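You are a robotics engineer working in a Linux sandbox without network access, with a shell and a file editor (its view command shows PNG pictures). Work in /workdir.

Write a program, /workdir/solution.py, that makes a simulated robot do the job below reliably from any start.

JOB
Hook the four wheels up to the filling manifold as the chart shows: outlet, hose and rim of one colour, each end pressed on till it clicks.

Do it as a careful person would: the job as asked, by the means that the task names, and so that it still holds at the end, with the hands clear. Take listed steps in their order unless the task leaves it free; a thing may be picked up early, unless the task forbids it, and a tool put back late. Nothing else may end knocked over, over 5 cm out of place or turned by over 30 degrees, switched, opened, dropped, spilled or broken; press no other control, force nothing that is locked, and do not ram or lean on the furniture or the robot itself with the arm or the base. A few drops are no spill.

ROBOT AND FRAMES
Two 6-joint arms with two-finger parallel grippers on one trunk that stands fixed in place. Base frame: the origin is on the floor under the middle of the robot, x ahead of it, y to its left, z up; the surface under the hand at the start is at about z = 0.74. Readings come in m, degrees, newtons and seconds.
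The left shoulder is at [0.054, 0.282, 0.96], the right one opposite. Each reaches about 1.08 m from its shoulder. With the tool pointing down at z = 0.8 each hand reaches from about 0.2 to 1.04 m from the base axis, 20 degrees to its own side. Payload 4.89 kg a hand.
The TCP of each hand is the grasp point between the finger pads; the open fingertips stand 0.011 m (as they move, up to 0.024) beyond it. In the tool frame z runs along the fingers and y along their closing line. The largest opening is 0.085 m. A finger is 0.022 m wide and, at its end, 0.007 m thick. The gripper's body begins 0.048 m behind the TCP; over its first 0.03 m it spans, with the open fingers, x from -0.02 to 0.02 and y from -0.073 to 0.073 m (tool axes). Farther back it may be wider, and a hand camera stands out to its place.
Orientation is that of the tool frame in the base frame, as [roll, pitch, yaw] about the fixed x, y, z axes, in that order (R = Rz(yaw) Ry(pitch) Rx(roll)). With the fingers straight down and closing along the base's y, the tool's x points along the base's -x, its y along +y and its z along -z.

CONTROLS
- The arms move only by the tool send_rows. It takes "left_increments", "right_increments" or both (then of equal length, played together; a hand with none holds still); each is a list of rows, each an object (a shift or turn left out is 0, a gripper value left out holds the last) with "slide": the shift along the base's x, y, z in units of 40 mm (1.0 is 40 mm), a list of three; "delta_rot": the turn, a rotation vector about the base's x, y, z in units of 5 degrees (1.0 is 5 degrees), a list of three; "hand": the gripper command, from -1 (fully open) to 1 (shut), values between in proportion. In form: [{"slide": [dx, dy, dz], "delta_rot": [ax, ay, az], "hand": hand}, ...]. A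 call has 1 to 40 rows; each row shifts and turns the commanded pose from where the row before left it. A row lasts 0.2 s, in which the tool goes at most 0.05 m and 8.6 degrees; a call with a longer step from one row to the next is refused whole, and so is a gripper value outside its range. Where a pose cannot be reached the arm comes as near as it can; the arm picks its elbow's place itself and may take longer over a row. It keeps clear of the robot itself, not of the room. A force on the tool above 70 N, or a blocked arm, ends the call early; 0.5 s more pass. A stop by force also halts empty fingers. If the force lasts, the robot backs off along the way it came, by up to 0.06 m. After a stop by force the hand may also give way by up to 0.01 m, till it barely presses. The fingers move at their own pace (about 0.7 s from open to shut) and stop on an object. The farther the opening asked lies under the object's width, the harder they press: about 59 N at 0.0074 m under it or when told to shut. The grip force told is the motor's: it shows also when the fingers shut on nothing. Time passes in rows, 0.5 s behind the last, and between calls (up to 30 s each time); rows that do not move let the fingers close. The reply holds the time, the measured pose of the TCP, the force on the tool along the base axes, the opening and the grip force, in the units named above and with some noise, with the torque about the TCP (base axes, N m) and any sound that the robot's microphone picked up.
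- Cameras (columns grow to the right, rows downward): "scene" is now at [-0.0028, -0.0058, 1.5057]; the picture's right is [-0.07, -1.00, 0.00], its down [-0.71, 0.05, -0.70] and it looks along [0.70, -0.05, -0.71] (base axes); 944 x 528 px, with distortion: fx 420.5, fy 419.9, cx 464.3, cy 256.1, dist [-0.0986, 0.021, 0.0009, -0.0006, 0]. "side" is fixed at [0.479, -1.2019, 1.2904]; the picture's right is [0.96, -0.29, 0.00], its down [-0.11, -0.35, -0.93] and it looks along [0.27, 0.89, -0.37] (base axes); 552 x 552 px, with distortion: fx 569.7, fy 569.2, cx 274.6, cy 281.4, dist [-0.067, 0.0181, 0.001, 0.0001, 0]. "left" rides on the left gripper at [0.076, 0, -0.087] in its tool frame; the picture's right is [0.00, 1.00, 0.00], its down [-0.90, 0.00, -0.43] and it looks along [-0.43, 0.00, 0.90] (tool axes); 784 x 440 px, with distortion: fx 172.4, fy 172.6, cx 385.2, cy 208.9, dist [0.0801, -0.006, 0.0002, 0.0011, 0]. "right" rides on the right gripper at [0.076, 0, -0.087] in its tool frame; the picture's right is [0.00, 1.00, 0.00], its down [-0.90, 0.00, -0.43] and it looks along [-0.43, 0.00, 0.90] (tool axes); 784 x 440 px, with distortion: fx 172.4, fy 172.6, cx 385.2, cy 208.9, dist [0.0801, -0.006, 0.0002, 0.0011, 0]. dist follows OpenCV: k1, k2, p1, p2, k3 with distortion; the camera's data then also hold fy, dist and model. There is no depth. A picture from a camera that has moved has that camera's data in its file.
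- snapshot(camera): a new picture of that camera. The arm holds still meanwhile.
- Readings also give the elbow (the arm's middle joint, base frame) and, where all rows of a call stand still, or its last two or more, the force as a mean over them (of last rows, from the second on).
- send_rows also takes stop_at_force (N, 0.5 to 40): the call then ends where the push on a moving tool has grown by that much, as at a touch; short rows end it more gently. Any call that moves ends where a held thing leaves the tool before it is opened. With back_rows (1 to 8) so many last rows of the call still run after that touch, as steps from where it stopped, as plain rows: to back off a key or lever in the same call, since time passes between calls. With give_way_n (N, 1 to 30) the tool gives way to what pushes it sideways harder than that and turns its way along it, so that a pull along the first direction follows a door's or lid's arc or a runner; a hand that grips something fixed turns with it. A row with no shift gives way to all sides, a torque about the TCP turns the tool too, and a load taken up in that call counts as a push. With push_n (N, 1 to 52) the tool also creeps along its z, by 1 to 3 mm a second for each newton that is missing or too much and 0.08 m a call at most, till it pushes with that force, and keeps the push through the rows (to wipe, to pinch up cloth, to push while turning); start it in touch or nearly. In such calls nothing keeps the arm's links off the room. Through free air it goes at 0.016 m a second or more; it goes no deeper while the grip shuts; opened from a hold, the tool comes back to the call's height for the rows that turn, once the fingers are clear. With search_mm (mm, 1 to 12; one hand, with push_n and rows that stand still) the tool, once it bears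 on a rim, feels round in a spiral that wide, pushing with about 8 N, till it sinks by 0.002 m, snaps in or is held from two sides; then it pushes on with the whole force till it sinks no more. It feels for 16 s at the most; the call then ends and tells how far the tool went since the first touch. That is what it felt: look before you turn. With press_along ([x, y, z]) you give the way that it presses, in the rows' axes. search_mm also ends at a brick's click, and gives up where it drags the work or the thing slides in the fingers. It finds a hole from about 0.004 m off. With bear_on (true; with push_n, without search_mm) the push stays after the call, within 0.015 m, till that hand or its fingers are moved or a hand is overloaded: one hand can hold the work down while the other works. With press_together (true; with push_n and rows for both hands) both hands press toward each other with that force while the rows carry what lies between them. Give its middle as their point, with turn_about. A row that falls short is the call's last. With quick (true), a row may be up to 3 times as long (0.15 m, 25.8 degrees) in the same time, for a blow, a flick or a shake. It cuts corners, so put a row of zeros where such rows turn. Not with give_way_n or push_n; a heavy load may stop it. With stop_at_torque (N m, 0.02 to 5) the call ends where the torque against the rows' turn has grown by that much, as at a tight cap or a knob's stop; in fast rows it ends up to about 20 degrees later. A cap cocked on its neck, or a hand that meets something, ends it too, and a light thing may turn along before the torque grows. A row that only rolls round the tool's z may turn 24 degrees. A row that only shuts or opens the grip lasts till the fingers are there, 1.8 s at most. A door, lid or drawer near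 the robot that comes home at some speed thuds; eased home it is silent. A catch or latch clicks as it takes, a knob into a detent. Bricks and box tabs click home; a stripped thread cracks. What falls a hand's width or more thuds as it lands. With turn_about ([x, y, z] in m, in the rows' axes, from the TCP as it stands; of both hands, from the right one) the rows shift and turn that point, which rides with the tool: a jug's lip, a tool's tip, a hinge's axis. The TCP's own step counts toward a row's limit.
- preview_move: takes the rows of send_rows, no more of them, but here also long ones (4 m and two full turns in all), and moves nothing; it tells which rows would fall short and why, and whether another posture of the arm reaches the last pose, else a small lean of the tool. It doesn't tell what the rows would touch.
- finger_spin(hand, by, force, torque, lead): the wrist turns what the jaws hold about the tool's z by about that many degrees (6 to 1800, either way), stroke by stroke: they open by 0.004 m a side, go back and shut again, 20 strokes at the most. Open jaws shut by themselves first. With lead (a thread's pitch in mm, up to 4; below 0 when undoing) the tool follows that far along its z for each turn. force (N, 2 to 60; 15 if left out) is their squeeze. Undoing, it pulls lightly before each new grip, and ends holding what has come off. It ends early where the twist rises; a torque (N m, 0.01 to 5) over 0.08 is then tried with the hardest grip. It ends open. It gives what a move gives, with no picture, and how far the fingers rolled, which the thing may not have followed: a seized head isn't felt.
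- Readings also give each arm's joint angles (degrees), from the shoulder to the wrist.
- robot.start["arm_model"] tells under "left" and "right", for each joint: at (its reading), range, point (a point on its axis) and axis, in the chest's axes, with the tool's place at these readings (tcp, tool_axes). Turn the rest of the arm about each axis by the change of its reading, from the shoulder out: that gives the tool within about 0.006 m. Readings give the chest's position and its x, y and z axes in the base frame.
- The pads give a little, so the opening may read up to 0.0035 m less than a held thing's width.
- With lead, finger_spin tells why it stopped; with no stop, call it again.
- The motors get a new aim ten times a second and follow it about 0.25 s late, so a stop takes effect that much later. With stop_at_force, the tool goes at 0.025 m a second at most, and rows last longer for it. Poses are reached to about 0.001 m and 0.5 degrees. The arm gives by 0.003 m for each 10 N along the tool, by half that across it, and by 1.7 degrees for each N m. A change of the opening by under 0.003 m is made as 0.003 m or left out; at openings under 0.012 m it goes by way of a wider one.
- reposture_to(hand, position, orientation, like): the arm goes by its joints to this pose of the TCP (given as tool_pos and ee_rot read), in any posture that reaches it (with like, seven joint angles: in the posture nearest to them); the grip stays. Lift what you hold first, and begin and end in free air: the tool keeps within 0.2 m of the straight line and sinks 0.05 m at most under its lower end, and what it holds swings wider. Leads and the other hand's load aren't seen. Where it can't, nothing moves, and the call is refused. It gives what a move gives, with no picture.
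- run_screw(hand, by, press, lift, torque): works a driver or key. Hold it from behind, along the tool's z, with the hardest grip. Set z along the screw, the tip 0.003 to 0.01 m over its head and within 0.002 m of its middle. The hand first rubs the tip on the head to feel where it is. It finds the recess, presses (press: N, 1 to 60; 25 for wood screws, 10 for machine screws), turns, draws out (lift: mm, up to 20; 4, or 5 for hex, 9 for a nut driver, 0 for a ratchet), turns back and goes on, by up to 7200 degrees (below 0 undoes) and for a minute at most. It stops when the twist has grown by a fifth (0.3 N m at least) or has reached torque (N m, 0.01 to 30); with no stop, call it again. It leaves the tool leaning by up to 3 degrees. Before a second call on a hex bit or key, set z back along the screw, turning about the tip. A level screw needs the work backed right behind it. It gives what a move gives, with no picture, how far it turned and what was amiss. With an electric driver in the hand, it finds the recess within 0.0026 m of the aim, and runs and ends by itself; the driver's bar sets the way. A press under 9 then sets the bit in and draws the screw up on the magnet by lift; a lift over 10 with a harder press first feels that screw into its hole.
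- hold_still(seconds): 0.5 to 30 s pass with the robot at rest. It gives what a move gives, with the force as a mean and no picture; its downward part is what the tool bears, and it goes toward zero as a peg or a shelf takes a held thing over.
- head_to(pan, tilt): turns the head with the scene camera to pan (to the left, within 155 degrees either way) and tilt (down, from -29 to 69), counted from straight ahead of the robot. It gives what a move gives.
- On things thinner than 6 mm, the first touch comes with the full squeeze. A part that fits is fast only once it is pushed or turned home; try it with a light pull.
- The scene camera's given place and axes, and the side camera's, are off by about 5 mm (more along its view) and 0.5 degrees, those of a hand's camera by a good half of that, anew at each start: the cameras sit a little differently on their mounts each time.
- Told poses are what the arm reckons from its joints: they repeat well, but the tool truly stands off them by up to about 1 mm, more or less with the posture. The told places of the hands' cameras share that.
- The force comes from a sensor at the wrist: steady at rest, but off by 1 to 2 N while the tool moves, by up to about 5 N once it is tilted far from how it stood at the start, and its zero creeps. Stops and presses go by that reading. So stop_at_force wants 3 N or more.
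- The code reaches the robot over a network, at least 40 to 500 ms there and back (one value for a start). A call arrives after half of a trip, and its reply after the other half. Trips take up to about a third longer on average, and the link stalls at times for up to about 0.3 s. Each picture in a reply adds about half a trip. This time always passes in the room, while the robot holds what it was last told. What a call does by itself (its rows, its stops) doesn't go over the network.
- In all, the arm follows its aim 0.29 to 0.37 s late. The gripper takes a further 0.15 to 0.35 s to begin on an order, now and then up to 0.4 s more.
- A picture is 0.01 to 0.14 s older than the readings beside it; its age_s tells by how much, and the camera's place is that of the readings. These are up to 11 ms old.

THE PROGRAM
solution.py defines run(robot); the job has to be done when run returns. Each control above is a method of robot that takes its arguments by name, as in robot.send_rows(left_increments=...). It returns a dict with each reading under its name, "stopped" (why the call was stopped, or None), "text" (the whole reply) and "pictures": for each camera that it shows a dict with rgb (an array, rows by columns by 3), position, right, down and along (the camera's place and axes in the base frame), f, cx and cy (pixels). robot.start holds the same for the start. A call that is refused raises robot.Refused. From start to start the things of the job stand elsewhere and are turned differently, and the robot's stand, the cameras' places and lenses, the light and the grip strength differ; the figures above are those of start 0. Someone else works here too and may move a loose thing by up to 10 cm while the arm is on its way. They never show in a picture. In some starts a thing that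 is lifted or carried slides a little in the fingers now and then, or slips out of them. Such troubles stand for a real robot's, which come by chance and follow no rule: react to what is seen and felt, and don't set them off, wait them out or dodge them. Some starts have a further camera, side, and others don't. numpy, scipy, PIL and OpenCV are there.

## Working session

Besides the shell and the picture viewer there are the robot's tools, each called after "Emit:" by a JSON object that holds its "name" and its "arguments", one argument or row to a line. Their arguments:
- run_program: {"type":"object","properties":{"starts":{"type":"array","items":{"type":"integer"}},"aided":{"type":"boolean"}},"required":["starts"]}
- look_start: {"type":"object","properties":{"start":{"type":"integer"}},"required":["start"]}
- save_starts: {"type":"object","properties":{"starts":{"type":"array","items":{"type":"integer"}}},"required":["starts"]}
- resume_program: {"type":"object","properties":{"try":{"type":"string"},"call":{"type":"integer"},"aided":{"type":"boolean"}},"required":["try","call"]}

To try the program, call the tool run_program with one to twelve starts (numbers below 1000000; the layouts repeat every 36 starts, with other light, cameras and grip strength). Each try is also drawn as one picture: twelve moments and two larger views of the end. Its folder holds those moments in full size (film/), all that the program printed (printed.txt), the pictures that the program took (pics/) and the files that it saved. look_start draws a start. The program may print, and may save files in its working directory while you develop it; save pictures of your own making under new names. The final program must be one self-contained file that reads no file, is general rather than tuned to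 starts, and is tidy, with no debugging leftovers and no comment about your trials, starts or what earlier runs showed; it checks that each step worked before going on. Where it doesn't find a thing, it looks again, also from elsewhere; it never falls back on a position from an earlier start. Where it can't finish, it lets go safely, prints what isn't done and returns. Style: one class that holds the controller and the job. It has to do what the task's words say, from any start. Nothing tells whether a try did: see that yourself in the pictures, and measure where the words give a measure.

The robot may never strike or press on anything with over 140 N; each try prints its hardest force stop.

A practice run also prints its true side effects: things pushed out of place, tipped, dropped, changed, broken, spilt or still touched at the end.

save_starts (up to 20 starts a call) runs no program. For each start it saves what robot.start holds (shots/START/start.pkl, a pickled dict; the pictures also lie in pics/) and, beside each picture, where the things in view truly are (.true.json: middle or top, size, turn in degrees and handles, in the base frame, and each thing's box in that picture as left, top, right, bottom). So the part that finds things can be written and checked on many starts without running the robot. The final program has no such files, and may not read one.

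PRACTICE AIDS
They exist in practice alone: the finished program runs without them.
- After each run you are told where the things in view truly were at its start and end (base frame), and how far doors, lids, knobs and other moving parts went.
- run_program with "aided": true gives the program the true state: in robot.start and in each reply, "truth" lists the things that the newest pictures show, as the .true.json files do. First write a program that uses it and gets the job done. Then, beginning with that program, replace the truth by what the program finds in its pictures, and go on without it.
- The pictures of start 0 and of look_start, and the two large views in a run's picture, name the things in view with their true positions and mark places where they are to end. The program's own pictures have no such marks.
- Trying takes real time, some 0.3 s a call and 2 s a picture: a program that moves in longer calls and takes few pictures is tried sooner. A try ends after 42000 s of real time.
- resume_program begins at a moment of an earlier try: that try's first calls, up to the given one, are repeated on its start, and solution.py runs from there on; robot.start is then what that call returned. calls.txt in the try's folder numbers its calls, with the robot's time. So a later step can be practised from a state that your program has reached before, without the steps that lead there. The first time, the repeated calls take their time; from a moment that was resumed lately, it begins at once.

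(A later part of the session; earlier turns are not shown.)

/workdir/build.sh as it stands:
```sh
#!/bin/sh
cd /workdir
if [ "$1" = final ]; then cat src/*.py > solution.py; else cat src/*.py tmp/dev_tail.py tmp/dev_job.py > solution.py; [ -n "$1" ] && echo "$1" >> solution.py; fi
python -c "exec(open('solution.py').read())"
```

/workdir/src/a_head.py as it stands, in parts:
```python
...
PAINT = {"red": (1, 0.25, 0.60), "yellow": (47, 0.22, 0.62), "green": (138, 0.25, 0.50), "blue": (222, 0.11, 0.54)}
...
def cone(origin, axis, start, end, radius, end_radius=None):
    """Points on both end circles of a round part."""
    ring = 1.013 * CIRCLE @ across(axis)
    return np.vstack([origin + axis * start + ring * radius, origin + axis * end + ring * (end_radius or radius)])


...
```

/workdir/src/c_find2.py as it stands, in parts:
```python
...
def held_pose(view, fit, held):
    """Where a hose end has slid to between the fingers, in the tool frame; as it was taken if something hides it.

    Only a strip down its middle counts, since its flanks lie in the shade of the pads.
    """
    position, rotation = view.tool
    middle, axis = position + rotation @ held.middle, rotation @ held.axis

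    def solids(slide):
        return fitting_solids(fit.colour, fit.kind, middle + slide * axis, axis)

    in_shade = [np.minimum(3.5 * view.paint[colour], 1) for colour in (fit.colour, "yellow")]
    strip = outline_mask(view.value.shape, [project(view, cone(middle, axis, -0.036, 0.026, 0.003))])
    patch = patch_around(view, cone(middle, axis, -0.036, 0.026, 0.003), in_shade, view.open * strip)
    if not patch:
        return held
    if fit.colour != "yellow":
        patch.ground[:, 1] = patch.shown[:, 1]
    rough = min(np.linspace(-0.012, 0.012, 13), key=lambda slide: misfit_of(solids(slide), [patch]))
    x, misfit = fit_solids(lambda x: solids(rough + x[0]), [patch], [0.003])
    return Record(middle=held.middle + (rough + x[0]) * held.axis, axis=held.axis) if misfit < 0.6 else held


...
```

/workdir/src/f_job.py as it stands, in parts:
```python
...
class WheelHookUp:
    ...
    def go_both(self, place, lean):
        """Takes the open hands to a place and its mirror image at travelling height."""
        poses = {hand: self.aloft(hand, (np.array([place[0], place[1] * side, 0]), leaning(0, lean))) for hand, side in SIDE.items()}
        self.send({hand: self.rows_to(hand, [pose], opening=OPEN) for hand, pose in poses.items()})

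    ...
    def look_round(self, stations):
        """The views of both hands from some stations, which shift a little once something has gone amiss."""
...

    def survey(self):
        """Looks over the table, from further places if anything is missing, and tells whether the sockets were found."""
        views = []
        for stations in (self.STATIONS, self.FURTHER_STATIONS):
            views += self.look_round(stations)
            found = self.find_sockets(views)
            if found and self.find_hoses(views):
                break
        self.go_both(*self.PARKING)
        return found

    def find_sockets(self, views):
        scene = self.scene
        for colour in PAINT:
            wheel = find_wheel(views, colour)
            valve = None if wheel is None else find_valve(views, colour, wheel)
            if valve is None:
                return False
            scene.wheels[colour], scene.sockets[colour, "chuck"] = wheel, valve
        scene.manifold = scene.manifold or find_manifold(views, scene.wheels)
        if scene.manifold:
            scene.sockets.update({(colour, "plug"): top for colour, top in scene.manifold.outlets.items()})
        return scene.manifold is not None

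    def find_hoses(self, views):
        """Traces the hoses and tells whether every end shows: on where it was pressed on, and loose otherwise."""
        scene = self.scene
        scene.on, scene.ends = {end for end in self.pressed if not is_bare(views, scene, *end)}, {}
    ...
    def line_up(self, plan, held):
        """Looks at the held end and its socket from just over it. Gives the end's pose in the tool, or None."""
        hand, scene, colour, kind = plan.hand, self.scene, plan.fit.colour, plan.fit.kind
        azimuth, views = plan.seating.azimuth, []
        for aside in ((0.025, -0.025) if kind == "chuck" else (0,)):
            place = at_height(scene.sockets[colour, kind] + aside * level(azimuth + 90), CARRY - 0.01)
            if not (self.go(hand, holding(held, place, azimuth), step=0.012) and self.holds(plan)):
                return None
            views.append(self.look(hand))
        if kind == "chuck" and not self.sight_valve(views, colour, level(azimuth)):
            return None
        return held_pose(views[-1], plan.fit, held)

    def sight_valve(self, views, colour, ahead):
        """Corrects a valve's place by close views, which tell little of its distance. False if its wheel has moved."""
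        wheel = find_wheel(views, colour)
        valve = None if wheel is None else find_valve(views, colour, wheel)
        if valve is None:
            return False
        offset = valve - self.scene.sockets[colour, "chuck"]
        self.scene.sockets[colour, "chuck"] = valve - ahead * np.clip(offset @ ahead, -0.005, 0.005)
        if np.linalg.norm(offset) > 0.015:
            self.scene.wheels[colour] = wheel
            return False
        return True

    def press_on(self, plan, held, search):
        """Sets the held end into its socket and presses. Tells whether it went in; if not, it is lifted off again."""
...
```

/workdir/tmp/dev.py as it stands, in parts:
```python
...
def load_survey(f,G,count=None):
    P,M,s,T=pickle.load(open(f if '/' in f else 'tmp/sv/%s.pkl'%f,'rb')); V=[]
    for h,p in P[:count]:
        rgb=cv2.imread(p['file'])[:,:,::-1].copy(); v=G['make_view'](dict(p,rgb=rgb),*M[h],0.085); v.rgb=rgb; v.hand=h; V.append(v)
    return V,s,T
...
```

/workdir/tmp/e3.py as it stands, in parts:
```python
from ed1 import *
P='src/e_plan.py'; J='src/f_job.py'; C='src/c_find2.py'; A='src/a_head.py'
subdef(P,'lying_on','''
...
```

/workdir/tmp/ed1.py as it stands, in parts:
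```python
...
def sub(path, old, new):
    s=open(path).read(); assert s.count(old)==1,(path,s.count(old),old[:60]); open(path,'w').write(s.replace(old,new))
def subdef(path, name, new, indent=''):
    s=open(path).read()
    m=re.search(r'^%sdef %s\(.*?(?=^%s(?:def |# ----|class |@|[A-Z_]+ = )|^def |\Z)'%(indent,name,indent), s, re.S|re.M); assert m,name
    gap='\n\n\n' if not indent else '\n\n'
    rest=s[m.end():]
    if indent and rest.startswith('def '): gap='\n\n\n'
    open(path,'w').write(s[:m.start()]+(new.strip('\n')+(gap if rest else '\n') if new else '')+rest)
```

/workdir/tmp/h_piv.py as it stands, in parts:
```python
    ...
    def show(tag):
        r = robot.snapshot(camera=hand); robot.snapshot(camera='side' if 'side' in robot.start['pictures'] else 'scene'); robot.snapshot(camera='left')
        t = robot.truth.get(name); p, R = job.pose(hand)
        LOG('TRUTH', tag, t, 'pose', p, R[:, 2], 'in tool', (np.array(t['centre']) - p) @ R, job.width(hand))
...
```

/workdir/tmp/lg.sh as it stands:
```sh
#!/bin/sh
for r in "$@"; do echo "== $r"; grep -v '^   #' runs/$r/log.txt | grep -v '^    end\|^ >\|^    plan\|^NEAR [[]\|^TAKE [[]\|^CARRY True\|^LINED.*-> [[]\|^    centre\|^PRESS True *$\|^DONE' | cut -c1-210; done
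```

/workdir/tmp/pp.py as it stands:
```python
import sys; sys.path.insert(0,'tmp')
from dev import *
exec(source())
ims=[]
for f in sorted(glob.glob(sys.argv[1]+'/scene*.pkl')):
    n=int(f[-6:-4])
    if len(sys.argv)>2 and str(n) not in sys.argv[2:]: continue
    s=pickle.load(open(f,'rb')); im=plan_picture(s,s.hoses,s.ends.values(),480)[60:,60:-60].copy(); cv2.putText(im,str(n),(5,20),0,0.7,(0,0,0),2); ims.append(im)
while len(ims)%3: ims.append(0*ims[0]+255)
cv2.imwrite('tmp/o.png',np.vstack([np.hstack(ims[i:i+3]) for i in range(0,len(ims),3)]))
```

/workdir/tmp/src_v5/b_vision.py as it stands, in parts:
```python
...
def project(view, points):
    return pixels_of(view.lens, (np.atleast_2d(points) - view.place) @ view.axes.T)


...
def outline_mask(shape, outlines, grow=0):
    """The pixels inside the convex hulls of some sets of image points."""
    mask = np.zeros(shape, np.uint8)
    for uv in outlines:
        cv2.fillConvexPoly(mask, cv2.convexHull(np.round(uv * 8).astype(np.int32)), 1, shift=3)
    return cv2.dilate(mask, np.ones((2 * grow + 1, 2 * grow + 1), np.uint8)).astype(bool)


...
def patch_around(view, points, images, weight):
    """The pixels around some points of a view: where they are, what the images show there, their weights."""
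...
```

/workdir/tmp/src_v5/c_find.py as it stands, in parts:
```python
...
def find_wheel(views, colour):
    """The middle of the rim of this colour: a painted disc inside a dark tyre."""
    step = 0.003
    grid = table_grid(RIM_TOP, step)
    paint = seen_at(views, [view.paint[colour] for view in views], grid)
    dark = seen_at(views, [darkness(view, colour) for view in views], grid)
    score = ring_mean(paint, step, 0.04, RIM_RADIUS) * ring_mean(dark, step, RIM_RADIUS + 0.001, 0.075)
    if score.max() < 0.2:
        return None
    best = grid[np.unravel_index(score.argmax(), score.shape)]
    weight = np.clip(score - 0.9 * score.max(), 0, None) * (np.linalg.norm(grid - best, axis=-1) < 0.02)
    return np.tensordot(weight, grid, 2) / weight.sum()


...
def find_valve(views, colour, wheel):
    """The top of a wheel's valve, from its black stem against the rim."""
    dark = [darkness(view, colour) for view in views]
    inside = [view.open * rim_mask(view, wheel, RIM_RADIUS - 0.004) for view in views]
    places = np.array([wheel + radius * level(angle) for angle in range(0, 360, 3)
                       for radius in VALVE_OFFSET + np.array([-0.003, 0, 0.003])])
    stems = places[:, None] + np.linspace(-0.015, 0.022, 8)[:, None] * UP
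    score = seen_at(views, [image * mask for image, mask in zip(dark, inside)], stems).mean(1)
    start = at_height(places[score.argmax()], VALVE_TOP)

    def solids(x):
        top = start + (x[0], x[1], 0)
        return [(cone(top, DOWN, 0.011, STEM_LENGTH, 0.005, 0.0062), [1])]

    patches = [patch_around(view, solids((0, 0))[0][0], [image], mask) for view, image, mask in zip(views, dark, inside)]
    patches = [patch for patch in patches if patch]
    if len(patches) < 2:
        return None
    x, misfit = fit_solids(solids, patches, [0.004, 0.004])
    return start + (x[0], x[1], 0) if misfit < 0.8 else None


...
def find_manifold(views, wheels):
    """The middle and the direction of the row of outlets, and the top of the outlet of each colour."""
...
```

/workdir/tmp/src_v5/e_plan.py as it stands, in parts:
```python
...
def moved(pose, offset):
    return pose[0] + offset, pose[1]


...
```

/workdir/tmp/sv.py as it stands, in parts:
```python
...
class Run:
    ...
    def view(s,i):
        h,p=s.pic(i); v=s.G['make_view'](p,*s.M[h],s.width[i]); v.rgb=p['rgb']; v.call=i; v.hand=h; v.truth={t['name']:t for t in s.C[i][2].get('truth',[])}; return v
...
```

```bash
cd /workdir && PYTHONPATH=tmp python3 - <<'E'
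from ed1 import *
sub('src/c_find2.py','''    strip = outline_mask(view.value.shape, [project(view, cone(middle, axis, -0.036, 0.026, 0.003))])
    patch = patch_around(view, cone(middle, axis, -0.036, 0.026, 0.003), in_shade, view.open * strip)
''','''    strip = cone(middle, axis, -0.036, 0.026, 0.003)
    patch = patch_around(view, strip, in_shade, view.open * outline_mask(view.value.shape, [project(view, strip)]))
''')
sub('src/c_find.py','if score.max() < 0.2:','if score.max() < 0.16:')
sub('src/c_find.py','if misfit < 0.8 else None','if misfit < 0.88 else None')
subdef('src/f_job.py','survey','''
    def survey(self):
        """Looks over the table, from further places if anything is missing, and tells whether the sockets are known."""
        views = []
        for stations in (self.STATIONS, self.FURTHER_STATIONS):
            views += self.look_round(stations)
            all_sockets = self.find_sockets(views)
            if self.scene.manifold and self.find_hoses(views) and all_sockets:
                break
        self.go_both(*self.PARKING)
        return self.scene.manifold is not None
''','    ')
subdef('src/f_job.py','find_sockets','''
    def find_sockets(self, views):
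        """Notes the wheels, valves and outlets that the views show, and tells whether they all do."""
        scene, count = self.scene, 0
        for colour in PAINT:
            wheel = find_wheel(views, colour)
            valve = None if wheel is None else find_valve(views, colour, wheel)
            if valve is not None:
                scene.wheels[colour], scene.sockets[colour, "chuck"] = wheel, valve
                count += 1
        if len(scene.wheels) == len(PAINT) and not scene.manifold:
            scene.manifold = find_manifold(views, scene.wheels)
        if scene.manifold:
            scene.sockets.update({(colour, "plug"): top for colour, top in scene.manifold.outlets.items()})
        return count == len(PAINT)
''','    ')
subdef('src/f_job.py','sight_valve','''
    def sight_valve(self, views, colour, ahead):
        """Corrects a valve's place by close views, which tell little of its distance. False if its wheel has moved."""
        scene, wheel = self.scene, find_wheel(views, colour)
        valve = None if wheel is None else find_valve(views, colour, wheel)
        if valve is None:
            return wheel is not None and np.linalg.norm(wheel - scene.wheels[colour]) < 0.015
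        offset = valve - scene.sockets[colour, "chuck"]
        scene.sockets[colour, "chuck"] = valve - ahead * np.clip(offset @ ahead, -0.005, 0.005)
        if np.linalg.norm(offset) > 0.015:
            scene.wheels[colour] = wheel
            return False
        return True
''','    ')
E
grep -n "LINED.*None" runs/0[12]*/log.txt | cut -c1-160; tmp/lg.sh 024_start74 | sed 's/SURVEY True on/S/' | cut -c1-170; cat tmp/b5.py
```

```text
runs/012_start0/log.txt:303:LINED [-0.0053  0.      0.018 ] [0.71 0.   0.7 ] m0.40 -> None socket [ 0.9613 -0.0679  0.818 ]
runs/012_start17/log.txt:960:LINED [-0.005   0.      0.0193] [0.71 0.   0.7 ] m0.00 -> None socket [ 0.7997 -0.0246  0.808 ]
runs/012_start2/log.txt:359:LINED [-0.0006  0.      0.021 ] [0.81 0.   0.59] m0.38 -> None socket [ 0.8736 -0.1407  0.818 ]
runs/012_start2/log.txt:575:LINED [-0.0044  0.      0.0188] [0.91 0.   0.42] m0.00 -> None socket [ 0.8009 -0.1255  0.808 ]
runs/024_start75/log.txt:298:LINED [-0.0052  0.      0.0184] [0.71 0.   0.71] m0.00 -> None socket [0.8493 0.025  0.808 ]
runs/024_start75/log.txt:359:LINED [-0.0053  0.      0.0181] [ 0.7  -0.    0.71] m0.00 -> None socket [0.8493 0.025  0.808 ]
runs/024_start75/log.txt:470:LINED [-0.0057  0.      0.0192] [ 0.71 -0.    0.71] m0.00 -> None socket [0.8493 0.025  0.808 ]
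runs/024_start75/log.txt:879:LINED [-0.0023  0.      0.0163] [0.82 0.   0.57] m0.00 -> None socket [0.9663 0.0008 0.818 ]
== 024_start74
S  {}
STEP 1 right yellow plug cost 4.4 | grasp c0.1 slant 45 open 0.036 az -85 at [0.69 0.37 0.75] | seat az 120 c0.0 | hang False land [0.71 0.13]
S yp {}
STEP 2 left yellow hose cost 4.6 | grasp c1.7 slant 65 open 0.036 az 7 at [0.77 0.07 0.78] beyond 0.09 | hang False to [ 0.73 -0.18  0.82] az 66
LAID
S yp {'yellow hose': 1}
STEP 3 left yellow chuck cost 1.1 | grasp c0.6 slant 45 open 0.036 az 42 at [ 0.7  -0.24  0.76] | seat az -90 c0.0 | hang False land [ 0.8  -0.03]
S yc yp {'yellow hose': 1}
STEP 4 left red chuck cost 5.2 | grasp c0.8 slant 45 open 0.027 az 57 at [ 0.64 -0.22  0.75] | seat az -100 c0.0 | hang True land [ 0.68 -0.15]
S rc yc yp {'yellow hose': 1}
STEP 5 left red plug cost 7.8 | grasp c6.8 slant 55 open 0.027 az 53 at [ 0.62 -0.13  0.75] | seat az 10 c0.0 | hang False land [0.79 0.21]
TAKE None 0.0265
FAILED
S rc yc yp {'yellow hose': 1, 'red plug': 1}
STEP 6 left red hose cost 3.8 | grasp c0.3 slant 90 open 0.036 az 47 at [ 0.67 -0.06  0.75] beyond 0.09 | hang False to [ 0.69 -0.09  0.77] az 72
LAID
S rc yc yp {'yellow hose': 1, 'red plug': 1, 'red hose': 1}
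STEP 7 right red plug cost 2.4 | grasp c0.9 slant 45 open 0.027 az 70 at [ 0.66 -0.16  0.75] | seat az 0 c0.0 | hang False land [0.79 0.21]
S rc rp yc yp {'yellow hose': 1, 'red plug': 1, 'red hose': 1}
STEP 8 left blue plug cost 9.0 | grasp c3.0 slant 65 open 0.027 az -89 at [ 0.73 -0.07  0.75] | seat az -10 c0.0 | hang False land [ 0.74 -0.29]
SURVEY False on rc rp yc yp {'yellow hose': 1, 'red plug': 1, 'red hose': 1}
SURVEY False on rc rp yc yp {'survey': 1, 'yellow hose': 1, 'red plug': 1, 'red hose': 1}
SURVEY False on rc rp yc yp {'survey': 2, 'yellow hose': 1, 'red plug': 1, 'red hose': 1}
SURVEY False on rc rp yc yp {'survey': 3, 'yellow hose': 1, 'red plug': 1, 'red hose': 1}
SURVEY False on rc rp yc yp {'survey': 4, 'yellow hose': 1, 'red plug': 1, 'red hose': 1}
SURVEY False on rc rp yc yp {'survey': 5, 'yellow hose': 1, 'red plug': 1, 'red hose': 1}
real 1927.9928948879242 cpu 189.78878213
import sys; sys.path.insert(0,'tmp')
from dev import *
exec(source()); G=globals()
for extra in sys.argv[2:]: exec(open(extra).read() if extra.endswith('.py') else extra)
cases=pickle.load(open('tmp/cases.pkl','rb')); E=[]; MF=[]; t0=time.process_time()
for name,(on,L) in cases.items():
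    if sys.argv[1]!='all' and not any(w in name for w in sys.argv[1].split(',')): continue
    V,s,T=load_survey(name,G,6); s.on=on; s.ends={e:f for e,f in s.ends.items() if e not in on}
    for c,loose,(pts,th) in L:
        s.hoses[c]=thinned(pts)
        found={f.kind:f for f in find_fittings(V,s,c,pts,th)}
        for k in loose:
            t=T[tname(c,k)]; e=found.get(k)
            if not e: print(name,c,k,'missed',t['centre'],t['tilt']); E.append((t['tilt'],99,99)); continue
            d=e.middle+e.axis*(0.0065 if k=='plug' else 0.001)-t['centre']; dt=np.degrees(np.arccos(abs(e.axis[2])))-min(t['tilt'],180-t['tilt'])
            E.append((t['tilt'],np.linalg.norm(d)*1000,dt)); MF.append((k=='chuck',e.misfit))
            if np.linalg.norm(d)>0.0045 or abs(dt)>4: print(name,c,k,'off',(1000*d).round(),'%.0f'%dt,t['centre'],t['tilt'],'m%.2f'%e.misfit)
E=np.array(E)
for nm,m in (('flat',E[:,0]==90),('tilted',E[:,0]!=90)):
    e=E[m]; ok=e[:,1]<99; print(nm,len(e),'missed',(~ok).sum(),'>4deg',(abs(e[ok,2])>4).sum(),'>8deg',(abs(e[ok,2])>8).sum(),'>4.5mm',(e[ok,1]>4.5).sum(),'median mm %.1f deg %.1f'%(np.median(e[ok,1]),np.median(abs(e[ok,2]))))
print('cpu',time.process_time()-t0)

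MF=np.array(MF)
for k in (0,1): print('misfit',k,np.percentile(MF[MF[:,0]==k,1],[5,50,90,97,100]).round(2))
```

```bash
cd /workdir && PYTHONPATH=tmp python3 - <<'E'
from ed1 import *
subdef('src/f_job.py','find_sockets','''
    def find_sockets(self, views):
        """Notes the wheels, valves and outlets, and tells whether they all show. A hidden valve goes with its wheel."""
        scene, count = self.scene, 0
        for colour in PAINT:
            wheel = find_wheel(views, colour)
            valve = None if wheel is None else find_valve(views, colour, wheel)
            count += valve is not None
            if valve is None and wheel is not None and colour in scene.wheels:
                valve = scene.sockets[colour, "chuck"] + wheel - scene.wheels[colour]
            if valve is not None:
                scene.wheels[colour], scene.sockets[colour, "chuck"] = wheel, valve
        if len(scene.wheels) == len(PAINT) and not scene.manifold:
            scene.manifold = find_manifold(views, scene.wheels)
        if scene.manifold:
            scene.sockets.update({(colour, "plug"): top for colour, top in scene.manifold.outlets.items()})
        return count == len(PAINT)
''','    ')
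E
sed -i 's/P,M,s,T=pickle.load(open(f if/P,M,s,T=pickle.load(open(f if/' tmp/dev.py
python3 - <<'E'
import re
s=open('/workdir/tmp/dev.py').read()
s=s.replace("    for h,p in P[:count]:\n","    for h in M:\n        M[h][0].gain=float(G['USUAL_GREY']/np.median([cv2.imread(p['file'])[:220].max(2)/255 for c,p in P[:8] if c==h]))\n    for h,p in P[:count]:\n")
open('/workdir/tmp/dev.py','w').write(s)
E
(timeout 570 python3 tmp/b5.py all > tmp/b5.txt 2>&1; tail -32 tmp/b5.txt)
```

```text
012_start0_06 green chuck missed [0.713, -0.325, 0.749] 90
012_start0_09 blue chuck off [-0.  0.  1.] 5 [0.648, 0.171, 0.762] 5 m0.38
012_start17_03 yellow chuck off [-2. -5. -6.] -1 [0.704, -0.153, 0.761] 39 m0.32
012_start17_06 yellow chuck off [-1. -1. -1.] 5 [0.709, 0.228, 0.75] 85 m0.19
018_start12_14 red chuck off [ 1. -1. -2.] 20 [0.669, -0.105, 0.763] 23 m0.37
018_start15_01 blue plug off [-5.  1.  0.] -0 [1.074, -0.5, 0.749] 90 m0.27
018_start17_08 yellow chuck off [-1.  0. -0.] 8 [0.742, -0.143, 0.762] 5 m0.31
018_start31_07 green plug missed [0.71, 0.06, 0.751] 75
018_start31_08 red plug off [ 1.  0. -1.] 6 [0.713, 0.152, 0.75] 84 m0.20
018_start31_09 red plug off [ 1. -0. -1.] 6 [0.713, 0.152, 0.75] 84 m0.19
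018_start3_03 green plug off [-1.  1. -3.] 5 [0.785, 0.403, 0.752] 85 m0.29
018_start3_06 green plug off [-2.  1. -1.] -5 [0.785, 0.403, 0.752] 85 m0.17
018_start3_08 green plug off [ 1.  0. -1.] 6 [0.783, 0.394, 0.75] 84 m0.23
018_start3_09 green plug off [ 0.  0. -1.] 6 [0.783, 0.394, 0.75] 84 m0.22
018_start5_04 blue chuck off [0. 1. 1.] 10 [0.657, 0.221, 0.753] 65 m0.26
018_start6_01 red chuck missed [1.031, 0.054, 0.762] 35
flat 150 missed 1 >4deg 0 >8deg 0 >4.5mm 1 median mm 1.0 deg 0.0
tilted 94 missed 2 >4deg 11 >8deg 2 >4.5mm 1 median mm 1.3 deg 1.3
cpu 453.710496917
misfit 0 [0.12 0.19 0.24 0.29 0.33]
misfit 1 [0.18 0.24 0.31 0.36 0.41]
```

```bash
cd /workdir && diff -r tmp/src_v5 src | grep -c '^[<>]' && grep -n "TRIES\|entry" src/*.py && ./build.sh && python3 -m pyflakes solution.py 2>/dev/null | head; grep -n "MOST_STEPS" solution.py
```

```text
78
src/a_head.py:41:    "plug": Record(tip=0.0355, shoulder=-0.0125, seated=OUTLET_TOP + 0.0205, entry=(0.003, 0.0022, 0.005), parts=[
src/a_head.py:44:    "chuck": Record(tip=0.0225, shoulder=-0.0105, seated=VALVE_TOP + 0.013, entry=(0.0016, 0.0004, 0.0018), parts=[
src/f_job.py:13:    TRIES = {"plug": [(0, 3), (7, 3), (0, 5), (-6, 3), (12, 3)], "chuck": [(0, 5), (7, 5), (-7, 5)]}
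src/f_job.py:263:        if mouth - self.height(hand) < fitting.entry[0]:
src/f_job.py:266:        inside = self.enters(press, mouth, *fitting.entry[1:]) or self.snaps > press.snaps
src/f_job.py:355:        for pivot, search in self.TRIES[plan.fit.kind]:
1272:    MOST_STEPS = 30
1678:        for steps_left in range(self.MOST_STEPS, -1, -1):
```

Emit:
{"name": "run_program", "arguments": {
  "starts": [40,44,46,47,49,50,52,55,110,111,67,53]
}}

```text
start 40: the program ran to its end; ended at 1281 s after 417 calls; force stops 0; side effects: none; picture: runs/026_start40/film.png
truly, at the start (base frame, m): red filling hose middle [0.654, 0.113, 0.744]; red hose plug middle [0.675, 0.361, 0.749], turned -178.0 degrees; red valve chuck middle [0.638, -0.128, 0.749], turned 179.0 degrees; green filling hose middle [0.666, -0.059, 0.744]; green hose plug middle [0.68, 0.19, 0.749], turned -176.0 degrees; green valve chuck middle [0.654, -0.3, 0.749], turned -179.0 degrees; yellow filling hose middle [0.737, 0.15, 0.745]; yellow hose plug middle [0.728, 0.329, 0.749], turned -170.0 degrees; yellow valve chuck middle [0.743, -0.021, 0.749], turned -174.0 degrees; blue filling hose middle [0.757, -0.323, 0.745]; blue hose plug middle [0.731, -0.147, 0.749], turned -163.0 degrees; blue valve chuck middle [0.78, -0.494, 0.749], turned -166.0 degrees; green-rimmed wheel middle [0.858, -0.322, 0.779], turned -91.0 degrees; red-rimmed wheel middle [0.855, 0.215, 0.779], turned -90.0 degrees; blue-rimmed wheel middle [0.951, -0.142, 0.779], turned -91.0 degrees
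truly, at the end (base frame, m): red filling hose middle [0.792, 0.101, 0.949]; red hose plug middle [0.8, 0.025, 0.822], turned 10.0 degrees; red valve chuck middle [0.814, 0.211, 0.83], turned 70.0 degrees; green filling hose middle [0.811, -0.219, 0.951]; green hose plug middle [0.8, -0.125, 0.822], turned -56.0 degrees; green valve chuck middle [0.821, -0.32, 0.83], turned -69.0 degrees; yellow filling hose middle [0.852, -0.005, 0.915]; yellow hose plug middle [0.8, -0.025, 0.822], turned -110.0 degrees; yellow valve chuck middle [0.916, 0.047, 0.83], turned 180.0 degrees; blue filling hose middle [0.854, -0.113, 0.92]; blue hose plug middle [0.8, -0.075, 0.822], turned -69.0 degrees; blue valve chuck middle [0.906, -0.146, 0.83], turned -68.0 degrees

start 44: the program ran to its end; ended at 988 s after 390 calls; force stops 0; side effects: none; picture: runs/026_start44/film.png
truly, at the start (base frame, m): red filling hose middle [0.654, 0.052, 0.744]; red hose plug middle [0.66, 0.301, 0.749], turned -175.0 degrees; red valve chuck middle [0.65, -0.19, 0.749], turned -178.0 degrees; green filling hose middle [0.675, -0.136, 0.744]; green hose plug middle [0.7, 0.112, 0.749], turned -179.0 degrees; green valve chuck middle [0.652, -0.376, 0.749], turned 178.0 degrees; yellow filling hose middle [0.781, 0.274, 0.745]; yellow hose plug middle [0.812, 0.45, 0.749], turned 179.0 degrees; yellow valve chuck middle [0.746, 0.106, 0.749], turned 176.0 degrees; blue filling hose middle [0.722, -0.243, 0.745]; blue hose plug middle [0.732, -0.065, 0.749], turned -175.0 degrees; blue valve chuck middle [0.709, -0.415, 0.749], turned -178.0 degrees; green-rimmed wheel middle [0.849, -0.271, 0.779], turned -94.0 degrees; red-rimmed wheel middle [0.856, 0.265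, 0.781], turned -90.0 degrees
truly, at the end (base frame, m): red filling hose middle [0.833, 0.175, 0.944]; red hose plug middle [0.801, 0.075, 0.822], turned 0.0 degrees; red valve chuck middle [0.837, 0.308, 0.83], turned 71.0 degrees; green filling hose middle [0.809, -0.168, 0.95]; green hose plug middle [0.8, -0.075, 0.822], turned -10.0 degrees; green valve chuck middle [0.814, -0.269, 0.83], turned -70.0 degrees; yellow filling hose middle [0.859, 0.042, 0.914]; yellow hose plug middle [0.8, 0.025, 0.822], turned -110.0 degrees; yellow valve chuck middle [0.928, 0.088, 0.83], turned 126.0 degrees; blue filling hose middle [0.857, -0.061, 0.919]; blue hose plug middle [0.8, -0.025, 0.822], turned -110.0 degrees; blue valve chuck middle [0.913, -0.096, 0.83], turned -88.0 degrees

start 46: the program ran to its end; ended at 1222 s after 417 calls; force stops 0; side effects: none; picture: runs/026_start46/film.png
truly, at the start (base frame, m): red filling hose middle [0.655, 0.123, 0.744]; red hose plug middle [0.649, 0.372, 0.749], turned -172.0 degrees; red valve chuck middle [0.663, -0.118, 0.749], turned -175.0 degrees; green filling hose middle [0.682, -0.12, 0.744]; green hose plug middle [0.697, 0.129, 0.749], turned -176.0 degrees; green valve chuck middle [0.668, -0.361, 0.749], turned -180.0 degrees; yellow filling hose middle [0.764, 0.277, 0.745]; yellow hose plug middle [0.78, 0.456, 0.749], turned -178.0 degrees; yellow valve chuck middle [0.746, 0.107, 0.749], turned 178.0 degrees; blue filling hose middle [0.72, -0.26, 0.745]; blue hose plug middle [0.716, -0.081, 0.749], turned -170.0 degrees; blue valve chuck middle [0.72, -0.431, 0.749], turned -174.0 degrees; green-rimmed wheel middle [0.848, -0.276, 0.779], turned -93.0 degrees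; blue-rimmed wheel middle [0.95, -0.098, 0.779], turned -90.0 degrees
truly, at the end (base frame, m): red filling hose middle [0.817, 0.148, 0.949]; red hose plug middle [0.8, 0.075, 0.822], turned 0.0 degrees; red valve chuck middle [0.811, 0.261, 0.831], turned 71.0 degrees; green filling hose middle [0.806, -0.172, 0.951]; green hose plug middle [0.8, -0.075, 0.822], turned -56.0 degrees; green valve chuck middle [0.813, -0.274, 0.83], turned -70.0 degrees; yellow filling hose middle [0.848, 0.049, 0.916]; yellow hose plug middle [0.8, 0.025, 0.822], turned -121.0 degrees; yellow valve chuck middle [0.917, 0.087, 0.83], turned -161.0 degrees; blue filling hose middle [0.857, -0.063, 0.919]; blue hose plug middle [0.8, -0.025, 0.822], turned -70.0 degrees; blue valve chuck middle [0.913, -0.098, 0.83], turned -67.0 degrees

start 47: the program ran to its end; ended at 1028 s after 384 calls; force stops 0; side effects: none; picture: runs/026_start47/film.png
truly, at the start (base frame, m): red filling hose middle [0.658, 0.177, 0.744]; red hose plug middle [0.664, 0.426, 0.749], turned -175.0 degrees; red valve chuck middle [0.654, -0.065, 0.749], turned -178.0 degrees; green filling hose middle [0.678, -0.021, 0.744]; green hose plug middle [0.687, 0.228, 0.749], turned -175.0 degrees; green valve chuck middle [0.669, -0.262, 0.749], turned -178.0 degrees; yellow filling hose middle [0.722, 0.261, 0.745]; yellow hose plug middle [0.725, 0.44, 0.749], turned -174.0 degrees; yellow valve chuck middle [0.715, 0.09, 0.749], turned -178.0 degrees; blue filling hose middle [0.714, -0.232, 0.745]; blue hose plug middle [0.721, -0.053, 0.749], turned -174.0 degrees; blue valve chuck middle [0.703, -0.403, 0.749], turned -177.0 degrees; green-rimmed wheel middle [0.855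, -0.265, 0.779], turned -90.0 degrees; red-rimmed wheel middle [0.855, 0.265, 0.779], turned -90.0 degrees; blue-rimmed wheel middle [0.95, -0.098, 0.779], turned -90.0 degrees
truly, at the end (base frame, m): red filling hose middle [0.86, 0.17, 0.933]; red hose plug middle [0.8, 0.075, 0.822], turned 10.0 degrees; red valve chuck middle [0.819, 0.265, 0.83], turned 14.0 degrees; green filling hose middle [0.81, -0.158, 0.95]; green hose plug middle [0.8, -0.075, 0.822], turned 0.0 degrees; green valve chuck middle [0.814, -0.264, 0.83], turned -70.0 degrees; yellow filling hose middle [0.858, 0.042, 0.917]; yellow hose plug middle [0.8, 0.025, 0.822], turned 18.0 degrees; yellow valve chuck middle [0.903, 0.09, 0.83], turned 91.0 degrees; blue filling hose middle [0.858, -0.064, 0.919]; blue hose plug middle [0.8, -0.025, 0.822], turned -110.0 degrees; blue valve chuck middle [0.916, -0.098, 0.83], turned -67.0 degrees

start 49: the program ran to its end; ended at 1311 s after 504 calls; force stops 0; side effects: none; picture: runs/026_start49/film.png
truly, at the start (base frame, m): red filling hose middle [0.678, 0.12, 0.744]; red hose plug middle [0.692, 0.369, 0.749], turned -176.0 degrees; red valve chuck middle [0.668, -0.121, 0.749], turned -179.0 degrees; green filling hose middle [0.693, -0.153, 0.744]; green hose plug middle [0.693, 0.096, 0.749], turned -173.0 degrees; green valve chuck middle [0.694, -0.394, 0.749], turned -176.0 degrees; yellow filling hose middle [0.76, 0.266, 0.745]; yellow hose plug middle [0.784, 0.443, 0.749], turned 179.0 degrees; yellow valve chuck middle [0.735, 0.097, 0.749], turned -179.0 degrees; blue filling hose middle [0.734, -0.18, 0.745]; blue hose plug middle [0.726, -0.002, 0.749], turned -169.0 degrees; blue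 valve chuck middle [0.737, -0.352, 0.749], turned -173.0 degrees; red-rimmed wheel middle [0.843, 0.268, 0.78], turned -90.0 degrees; green-rimmed wheel middle [0.855, -0.265, 0.779], turned -90.0 degrees
truly, at the end (base frame, m): red filling hose middle [0.784, 0.117, 0.951]; red hose plug middle [0.8, 0.075, 0.822], turned 0.0 degrees; red valve chuck middle [0.805, 0.206, 0.831], turned 80.0 degrees; green filling hose middle [0.805, -0.163, 0.951]; green hose plug middle [0.8, -0.075, 0.822], turned -1.0 degrees; green valve chuck middle [0.807, -0.263, 0.83], turned -69.0 degrees; yellow filling hose middle [0.862, 0.043, 0.916]; yellow hose plug middle [0.8, 0.025, 0.822], turned 3.0 degrees; yellow valve chuck middle [0.906, 0.096, 0.83], turned 90.0 degrees; blue filling hose middle [0.858, -0.064, 0.919]; blue hose plug middle [0.799, -0.025, 0.823], turned -109.0 degrees; blue valve chuck middle [0.916, -0.098, 0.83], turned -66.0 degrees

start 50: the program ran to its end; ended at 1334 s after 524 calls; force stops 0; side effects: fh blue hose plug on the floor; fh blue hose chuck on the floor; picture: runs/026_start50/film.png
truly, at the start (base frame, m): red filling hose middle [0.682, 0.204, 0.744]; red hose plug middle [0.688, 0.453, 0.749], turned -174.0 degrees; red valve chuck middle [0.679, -0.037, 0.749], turned -178.0 degrees; green filling hose middle [0.732, -0.034, 0.744]; green hose plug middle [0.73, 0.215, 0.749], turned -172.0 degrees; green valve chuck middle [0.736, -0.276, 0.749], turned -175.0 degrees; yellow filling hose middle [0.757, 0.33, 0.745]; yellow hose plug middle [0.743, 0.508, 0.749], turned -169.0 degrees; yellow valve chuck middle [0.766, 0.159, 0.749], turned -172.0 degrees; blue filling hose middle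 [0.785, -0.133, 0.745]; blue hose plug middle [0.786, 0.046, 0.749], turned -172.0 degrees; blue valve chuck middle [0.781, -0.304, 0.749], turned -175.0 degrees
truly, at the end (base frame, m): red filling hose middle [0.861, 0.25, 0.95]; red hose plug middle [0.85, 0.175, 0.822], turned 0.0 degrees; red valve chuck middle [0.856, 0.364, 0.831], turned 81.0 degrees; green filling hose middle [0.829, 0.04, 0.953]; green hose plug middle [0.85, 0.025, 0.823], turned -75.0 degrees; green valve chuck middle [0.765, 0.061, 0.831], turned -161.0 degrees; yellow filling hose middle [0.901, 0.176, 0.917]; yellow hose plug middle [0.85, 0.125, 0.822], turned 69.0 degrees; yellow valve chuck middle [0.958, 0.197, 0.83], turned 11.0 degrees; blue filling hose middle [0.518, 0.53, 0.006]; blue hose plug middle [0.394, 0.402, 0.009], turned -48.0 degrees; blue valve chuck middle [0.609, 0.673, 0.009], turned 154.0 degrees
Not done: these hose ends are not clicked on: blue plug, blue chuck

start 52: the program ran to its end; ended at 1123 s after 391 calls; force stops 0; side effects: none; picture: runs/026_start52/film.png
truly, at the start (base frame, m): red filling hose middle [0.672, 0.143, 0.744]; red hose plug middle [0.694, 0.391, 0.749], turned -178.0 degrees; red valve chuck middle [0.653, -0.098, 0.749], turned 179.0 degrees; green filling hose middle [0.672, -0.134, 0.744]; green hose plug middle [0.69, 0.114, 0.749], turned -177.0 degrees; green valve chuck middle [0.655, -0.375, 0.749], turned 180.0 degrees; yellow filling hose middle [0.774, 0.278, 0.745]; yellow hose plug middle [0.801, 0.455, 0.749], turned 178.0 degrees; yellow valve chuck middle [0.744, 0.11, 0.749], turned 174.0 degrees; blue filling hose middle [0.74, -0.25, 0.745]; blue hose plug middle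 [0.739, -0.071, 0.749], turned -171.0 degrees; blue valve chuck middle [0.736, -0.421, 0.749], turned -175.0 degrees; green-rimmed wheel middle [0.855, -0.265, 0.779], turned -90.0 degrees; red-rimmed wheel middle [0.855, 0.265, 0.779], turned -90.0 degrees
truly, at the end (base frame, m): red filling hose middle [0.83, 0.151, 0.947]; red hose plug middle [0.8, 0.075, 0.822], turned 0.0 degrees; red valve chuck middle [0.816, 0.265, 0.83], turned 81.0 degrees; green filling hose middle [0.81, -0.166, 0.951]; green hose plug middle [0.8, -0.075, 0.822], turned -11.0 degrees; green valve chuck middle [0.818, -0.265, 0.83], turned -70.0 degrees; yellow filling hose middle [0.861, 0.069, 0.918]; yellow hose plug middle [0.8, 0.025, 0.822], turned 69.0 degrees; yellow valve chuck middle [0.906, 0.089, 0.83], turned -157.0 degrees; blue filling hose middle [0.865, -0.045, 0.915]; blue hose plug middle [0.8, -0.025, 0.822], turned -14.0 degrees; blue valve chuck middle [0.914, -0.099, 0.83], turned -89.0 degrees

start 55: the program ran to its end; ended at 1360 s after 480 calls; force stops 0; side effects: none; picture: runs/026_start55/film.png
truly, at the start (base frame, m): red filling hose middle [0.63, 0.077, 0.744]; red hose plug middle [0.631, 0.326, 0.749], turned -173.0 degrees; red valve chuck middle [0.632, -0.165, 0.749], turned -176.0 degrees; green filling hose middle [0.681, -0.102, 0.744]; green hose plug middle [0.686, 0.147, 0.749], turned -174.0 degrees; green valve chuck middle [0.677, -0.343, 0.749], turned -177.0 degrees; yellow filling hose middle [0.706, 0.228, 0.745]; yellow hose plug middle [0.686, 0.406, 0.749], turned -167.0 degrees; yellow valve chuck middle [0.721, 0.057, 0.749], turned -170.0 degrees; blue filling hose middle [0.74,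 -0.248, 0.745]; blue hose plug middle [0.729, -0.07, 0.749], turned -168.0 degrees; blue valve chuck middle [0.747, -0.42, 0.749], turned -172.0 degrees; red-rimmed wheel middle [0.855, 0.265, 0.779], turned -90.0 degrees; green-rimmed wheel middle [0.841, -0.269, 0.779], turned -87.0 degrees; yellow-rimmed wheel middle [0.95, 0.098, 0.779], turned -90.0 degrees; blue-rimmed wheel middle [0.927, -0.086, 0.779], turned -90.0 degrees
truly, at the end (base frame, m): red filling hose middle [0.804, 0.104, 0.857]; red hose plug middle [0.799, 0.075, 0.822], turned -22.0 degrees; red valve chuck middle [0.816, 0.266, 0.831], turned 71.0 degrees; green filling hose middle [0.801, -0.168, 0.951]; green hose plug middle [0.8, -0.075, 0.822], turned -55.0 degrees; green valve chuck middle [0.806, -0.27, 0.83], turned -70.0 degrees; yellow filling hose middle [0.851, 0.077, 0.915]; yellow hose plug middle [0.8, 0.025, 0.822], turned 70.0 degrees; yellow valve chuck middle [0.915, 0.095, 0.83], turned 1.0 degrees; blue filling hose middle [0.849, -0.034, 0.916]; blue hose plug middle [0.8, -0.025, 0.822], turned 46.0 degrees; blue valve chuck middle [0.891, -0.086, 0.83], turned -80.0 degrees

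start 110: the program ran to its end; ended at 1338 s after 463 calls; force stops 0; side effects: none; picture: runs/026_start110/film.png
truly, at the start (base frame, m): red filling hose middle [0.655, 0.009, 0.745]; red hose plug middle [0.632, 0.254, 0.749], turned -166.0 degrees; red valve chuck middle [0.636, -0.216, 0.75], turned -106.0 degrees; green filling hose middle [0.665, -0.071, 0.748]; green hose plug middle [0.624, 0.169, 0.749], turned -66.0 degrees; green valve chuck middle [0.681, -0.31, 0.749], turned -159.0 degrees; yellow filling hose middle [0.705, 0.205, 0.745]; yellow hose plug middle [0.687, 0.383, 0.749], turned -167.0 degrees; yellow valve chuck middle [0.719, 0.034, 0.749], turned -171.0 degrees; blue filling hose middle [0.739, -0.243, 0.745]; blue hose plug middle [0.731, -0.064, 0.749], turned -169.0 degrees; blue valve chuck middle [0.743, -0.414, 0.749], turned -173.0 degrees; red-rimmed wheel middle [0.832, 0.215, 0.779], turned -90.0 degrees; green-rimmed wheel middle [0.855, -0.315, 0.779], turned -90.0 degrees
truly, at the end (base frame, m): red filling hose middle [0.811, 0.112, 0.949]; red hose plug middle [0.8, 0.025, 0.822], turned -100.0 degrees; red valve chuck middle [0.792, 0.212, 0.83], turned -144.0 degrees; green filling hose middle [0.813, -0.21, 0.95]; green hose plug middle [0.8, -0.125, 0.822], turned 0.0 degrees; green valve chuck middle [0.818, -0.315, 0.83], turned -70.0 degrees; yellow filling hose middle [0.857, 0.019, 0.918]; yellow hose plug middle [0.8, -0.025, 0.822], turned 109.0 degrees; yellow valve chuck middle [0.896, 0.046, 0.83], turned -89.0 degrees; blue filling hose middle [0.846, -0.098, 0.918]; blue hose plug middle [0.8, -0.075, 0.822], turned 100.0 degrees; blue valve chuck middle [0.897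, -0.146, 0.83], turned -102.0 degrees

start 111: the program ran to its end; ended at 1279 s after 451 calls; force stops 0; side effects: none; picture: runs/026_start111/film.png
truly, at the start (base frame, m): red filling hose middle [0.715, 0.186, 0.744]; red hose plug middle [0.743, 0.433, 0.749], turned -179.0 degrees; red valve chuck middle [0.693, -0.055, 0.749], turned -178.0 degrees; green filling hose middle [0.759, -0.024, 0.762]; green hose plug middle [0.929, 0.085, 0.756], turned 98.0 degrees; green valve chuck middle [0.707, -0.241, 0.749], turned -20.0 degrees; yellow filling hose middle [0.792, 0.345, 0.745]; yellow hose plug middle [0.808, 0.523, 0.749], turned -178.0 degrees; yellow valve chuck middle [0.773, 0.175, 0.749], turned 178.0 degrees; blue filling hose middle [0.79, -0.171, 0.745]; blue hose plug middle [0.761, 0.006, 0.749], turned -162.0 degrees; blue valve chuck middle [0.814, -0.341, 0.749], turned -166.0 degrees; green-rimmed wheel middle [0.902, -0.176, 0.779], turned -88.0 degrees
truly, at the end (base frame, m): red filling hose middle [0.878, 0.258, 0.946]; red hose plug middle [0.85, 0.175, 0.822], turned 0.0 degrees; red valve chuck middle [0.868, 0.377, 0.83], turned 81.0 degrees; green filling hose middle [0.888, -0.059, 0.945]; green hose plug middle [0.85, 0.025, 0.822], turned -124.0 degrees; green valve chuck middle [0.868, -0.178, 0.83], turned -90.0 degrees; yellow filling hose middle [0.911, 0.138, 0.916]; yellow hose plug middle [0.85, 0.125, 0.822], turned -35.0 degrees; yellow valve chuck middle [0.952, 0.186, 0.83], turned 91.0 degrees; blue filling hose middle [0.903, 0.027, 0.917]; blue hose plug middle [0.85, 0.075, 0.822], turned -100.0 degrees; blue valve chuck middle [0.966, 0.002, 0.83], turned -78.0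 degrees

start 67: the program ran to its end; ended at 1589 s after 554 calls; force stops 0; side effects: none; picture: runs/026_start67/film.png
truly, at the start (base frame, m): red filling hose middle [0.68, 0.043, 0.746]; red hose plug middle [0.676, 0.288, 0.749], turned -163.0 degrees; red valve chuck middle [0.673, -0.189, 0.749], turned -172.0 degrees; green filling hose middle [0.67, -0.113, 0.744]; green hose plug middle [0.702, 0.124, 0.749], turned -161.0 degrees; green valve chuck middle [0.63, -0.347, 0.749], turned -176.0 degrees; yellow filling hose middle [0.725, 0.192, 0.745]; yellow hose plug middle [0.707, 0.37, 0.749], turned -167.0 degrees; yellow valve chuck middle [0.739, 0.021, 0.749], turned -171.0 degrees; blue filling hose middle [0.739, -0.246, 0.745]; blue hose plug middle [0.724, -0.067, 0.749], turned -167.0 degrees; blue valve chuck middle [0.75, -0.417, 0.749], turned -170.0 degrees; green-rimmed wheel middle [0.862, -0.323, 0.779], turned -88.0 degrees; red-rimmed wheel middle [0.855, 0.215, 0.779], turned -90.0 degrees; blue-rimmed wheel middle [0.945, -0.139, 0.779], turned -90.0 degrees
truly, at the end (base frame, m): red filling hose middle [0.756, 0.071, 0.889]; red hose plug middle [0.8, 0.025, 0.822], turned -49.0 degrees; red valve chuck middle [0.808, 0.211, 0.83], turned -119.0 degrees; green filling hose middle [0.776, -0.148, 0.901]; green hose plug middle [0.8, -0.124, 0.823], turned -12.0 degrees; green valve chuck middle [0.805, -0.307, 0.831], turned -92.0 degrees; yellow filling hose middle [0.86, 0.026, 0.916]; yellow hose plug middle [0.8, -0.025, 0.822], turned 60.0 degrees; yellow valve chuck middle [0.916, 0.048, 0.83], turned 3.0 degrees; blue filling hose middle [0.86, -0.107, 0.918]; blue hose plug middle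 [0.8, -0.075, 0.822], turned -10.0 degrees; blue valve chuck middle [0.911, -0.139, 0.83], turned -143.0 degrees

start 53: the program ran to its end; ended at 1237 s after 427 calls; force stops 0; side effects: none; picture: runs/026_start53/film.png
truly, at the start (base frame, m): red filling hose middle [0.663, 0.175, 0.744]; red hose plug middle [0.69, 0.423, 0.749], turned -179.0 degrees; red valve chuck middle [0.64, -0.065, 0.749], turned 178.0 degrees; green filling hose middle [0.686, 0.028, 0.744]; green hose plug middle [0.699, 0.277, 0.749], turned -176.0 degrees; green valve chuck middle [0.674, -0.213, 0.749], turned -179.0 degrees; yellow filling hose middle [0.745, 0.311, 0.745]; yellow hose plug middle [0.756, 0.489, 0.749], turned -177.0 degrees; yellow valve chuck middle [0.73, 0.14, 0.749], turned 180.0 degrees; blue filling hose middle [0.726, -0.111, 0.745]; blue hose plug middle [0.719, 0.068, 0.749], turned -169.0 degrees; blue valve chuck middle [0.729, -0.282, 0.749], turned -173.0 degrees; green-rimmed wheel middle [0.855, -0.215, 0.779], turned -90.0 degrees
truly, at the end (base frame, m): red filling hose middle [0.819, 0.201, 0.949]; red hose plug middle [0.8, 0.125, 0.822], turned 0.0 degrees; red valve chuck middle [0.82, 0.317, 0.831], turned 70.0 degrees; green filling hose middle [0.798, -0.103, 0.954]; green hose plug middle [0.8, -0.026, 0.822], turned 3.0 degrees; green valve chuck middle [0.818, -0.158, 0.831], turned -101.0 degrees; yellow filling hose middle [0.856, 0.097, 0.917]; yellow hose plug middle [0.8, 0.075, 0.822], turned 90.0 degrees; yellow valve chuck middle [0.914, 0.149, 0.831], turned 45.0 degrees; blue filling hose middle [0.846, -0.008, 0.921]; blue hose plug middle [0.8, 0.025, 0.822], turned -110.0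 degrees; blue valve chuck middle [0.895, -0.035, 0.83], turned -47.0 degrees
```

```bash
cd /workdir && tmp/lg.sh 026_start50 | sed 's/SURVEY True on/S/; s/{.*//' | cut -c1-190; python3 tmp/pp.py runs/026_start50
```

```text
== 026_start50
S  
STEP 1 left yellow plug cost 3.6 | grasp c0.1 slant 45 open 0.036 az -87 at [0.75 0.5  0.75] | seat az 70 c0.0 | hang True land [0.76 0.33]
S yp 
STEP 2 left yellow hose cost 4.4 | grasp c0.7 slant 90 open 0.036 az -17 at [0.87 0.28 0.8 ] beyond 0.12 | hang False to [0.78 0.25 0.84] az -60
LAID
S yp 
STEP 3 left yellow chuck cost 2.0 | grasp c1.3 slant 55 open 0.036 az -14 at [0.77 0.31 0.75] | seat az -80 c0.0 | hang False land [0.85 0.12]
S yc yp 
STEP 4 left red chuck cost 3.6 | grasp c0.1 slant 45 open 0.036 az 89 at [ 0.68 -0.04  0.75] | seat az -100 c0.0 | hang True land [ 0.75 -0.  ]
S rc yc yp 
STEP 5 left red hose cost 3.1 | grasp c0.7 slant 90 open 0.036 az 55 at [0.74 0.05 0.74] beyond 0.06 | hang False to [0.75 0.04 0.78] az 72
LAID
S rc yc yp 
STEP 6 left red plug cost 2.9 | grasp c0.6 slant 55 open 0.036 az 60 at [ 0.74 -0.    0.75] | seat az 0 c0.6 | hang False land [0.86 0.36]
PRESS True [('red', 'plug')]
S rc rp yc yp 
STEP 7 right red plug RESEAT cost 0.4 az 90
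RESEATED True
S rc rp yc yp 
STEP 8 right green chuck cost 1.0 | grasp c0.6 slant 55 open 0.036 az -12 at [ 0.76 -0.1   0.75] | seat az 100 c0.0 | hang False land [0.77 0.19]
S gc rc rp yc yp 
STEP 9 left green hose cost 5.3 | grasp c2.6 slant 65 open 0.027 az -70 at [0.8  0.11 0.75] beyond 0.09 | hang False to [0.76 0.11 0.77] az -72
LAID
S gc rc rp yc yp 
STEP 10 left green plug cost 0.7 | grasp c0.1 slant 45 open 0.036 az -74 at [0.74 0.19 0.75] | seat az -30 c0.0 | hang False land [ 0.86 -0.18]
S gc gp rc rp yc yp 
STEP 11 left blue hose cost 2.5 | grasp c0.7 slant 90 open 0.036 az -86 at [ 0.79 -0.05  0.74] beyond 0.06 | hang False to [0.76 0.58 0.78] az -90
LAID
INCOMPLETE 8 ['blue plug', 'blue chuck']
INCOMPLETE 14 ['blue plug', 'blue chuck']
S gc gp rc rp yc yp 
STEP 12 None
INCOMPLETE 8 ['yellow chuck', 'blue plug', 'blue chuck']
INCOMPLETE 14 ['blue plug', 'blue chuck']
S gc gp rc rp yc yp 
STEP 13 None
INCOMPLETE 8 ['blue plug', 'blue chuck']
INCOMPLETE 14 ['blue plug', 'blue chuck']
S gc gp rc rp yc yp 
STEP 14 None
INCOMPLETE 8 ['blue plug', 'blue chuck']
INCOMPLETE 14 ['blue plug', 'blue chuck']
S gc gp rc rp yc yp 
STEP 15 None
INCOMPLETE 8 ['blue plug', 'blue chuck']
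INCOMPLETE 14 ['blue plug', 'blue chuck']
S gc gp rc rp yc yp 
STEP 16 None
INCOMPLETE 8 ['blue plug', 'blue chuck']
INCOMPLETE 14 ['blue plug', 'blue chuck']
S gc gp rc rp yc yp 
STEP 17 None
real 2642.8119745254517 cpu 223.252447332
```

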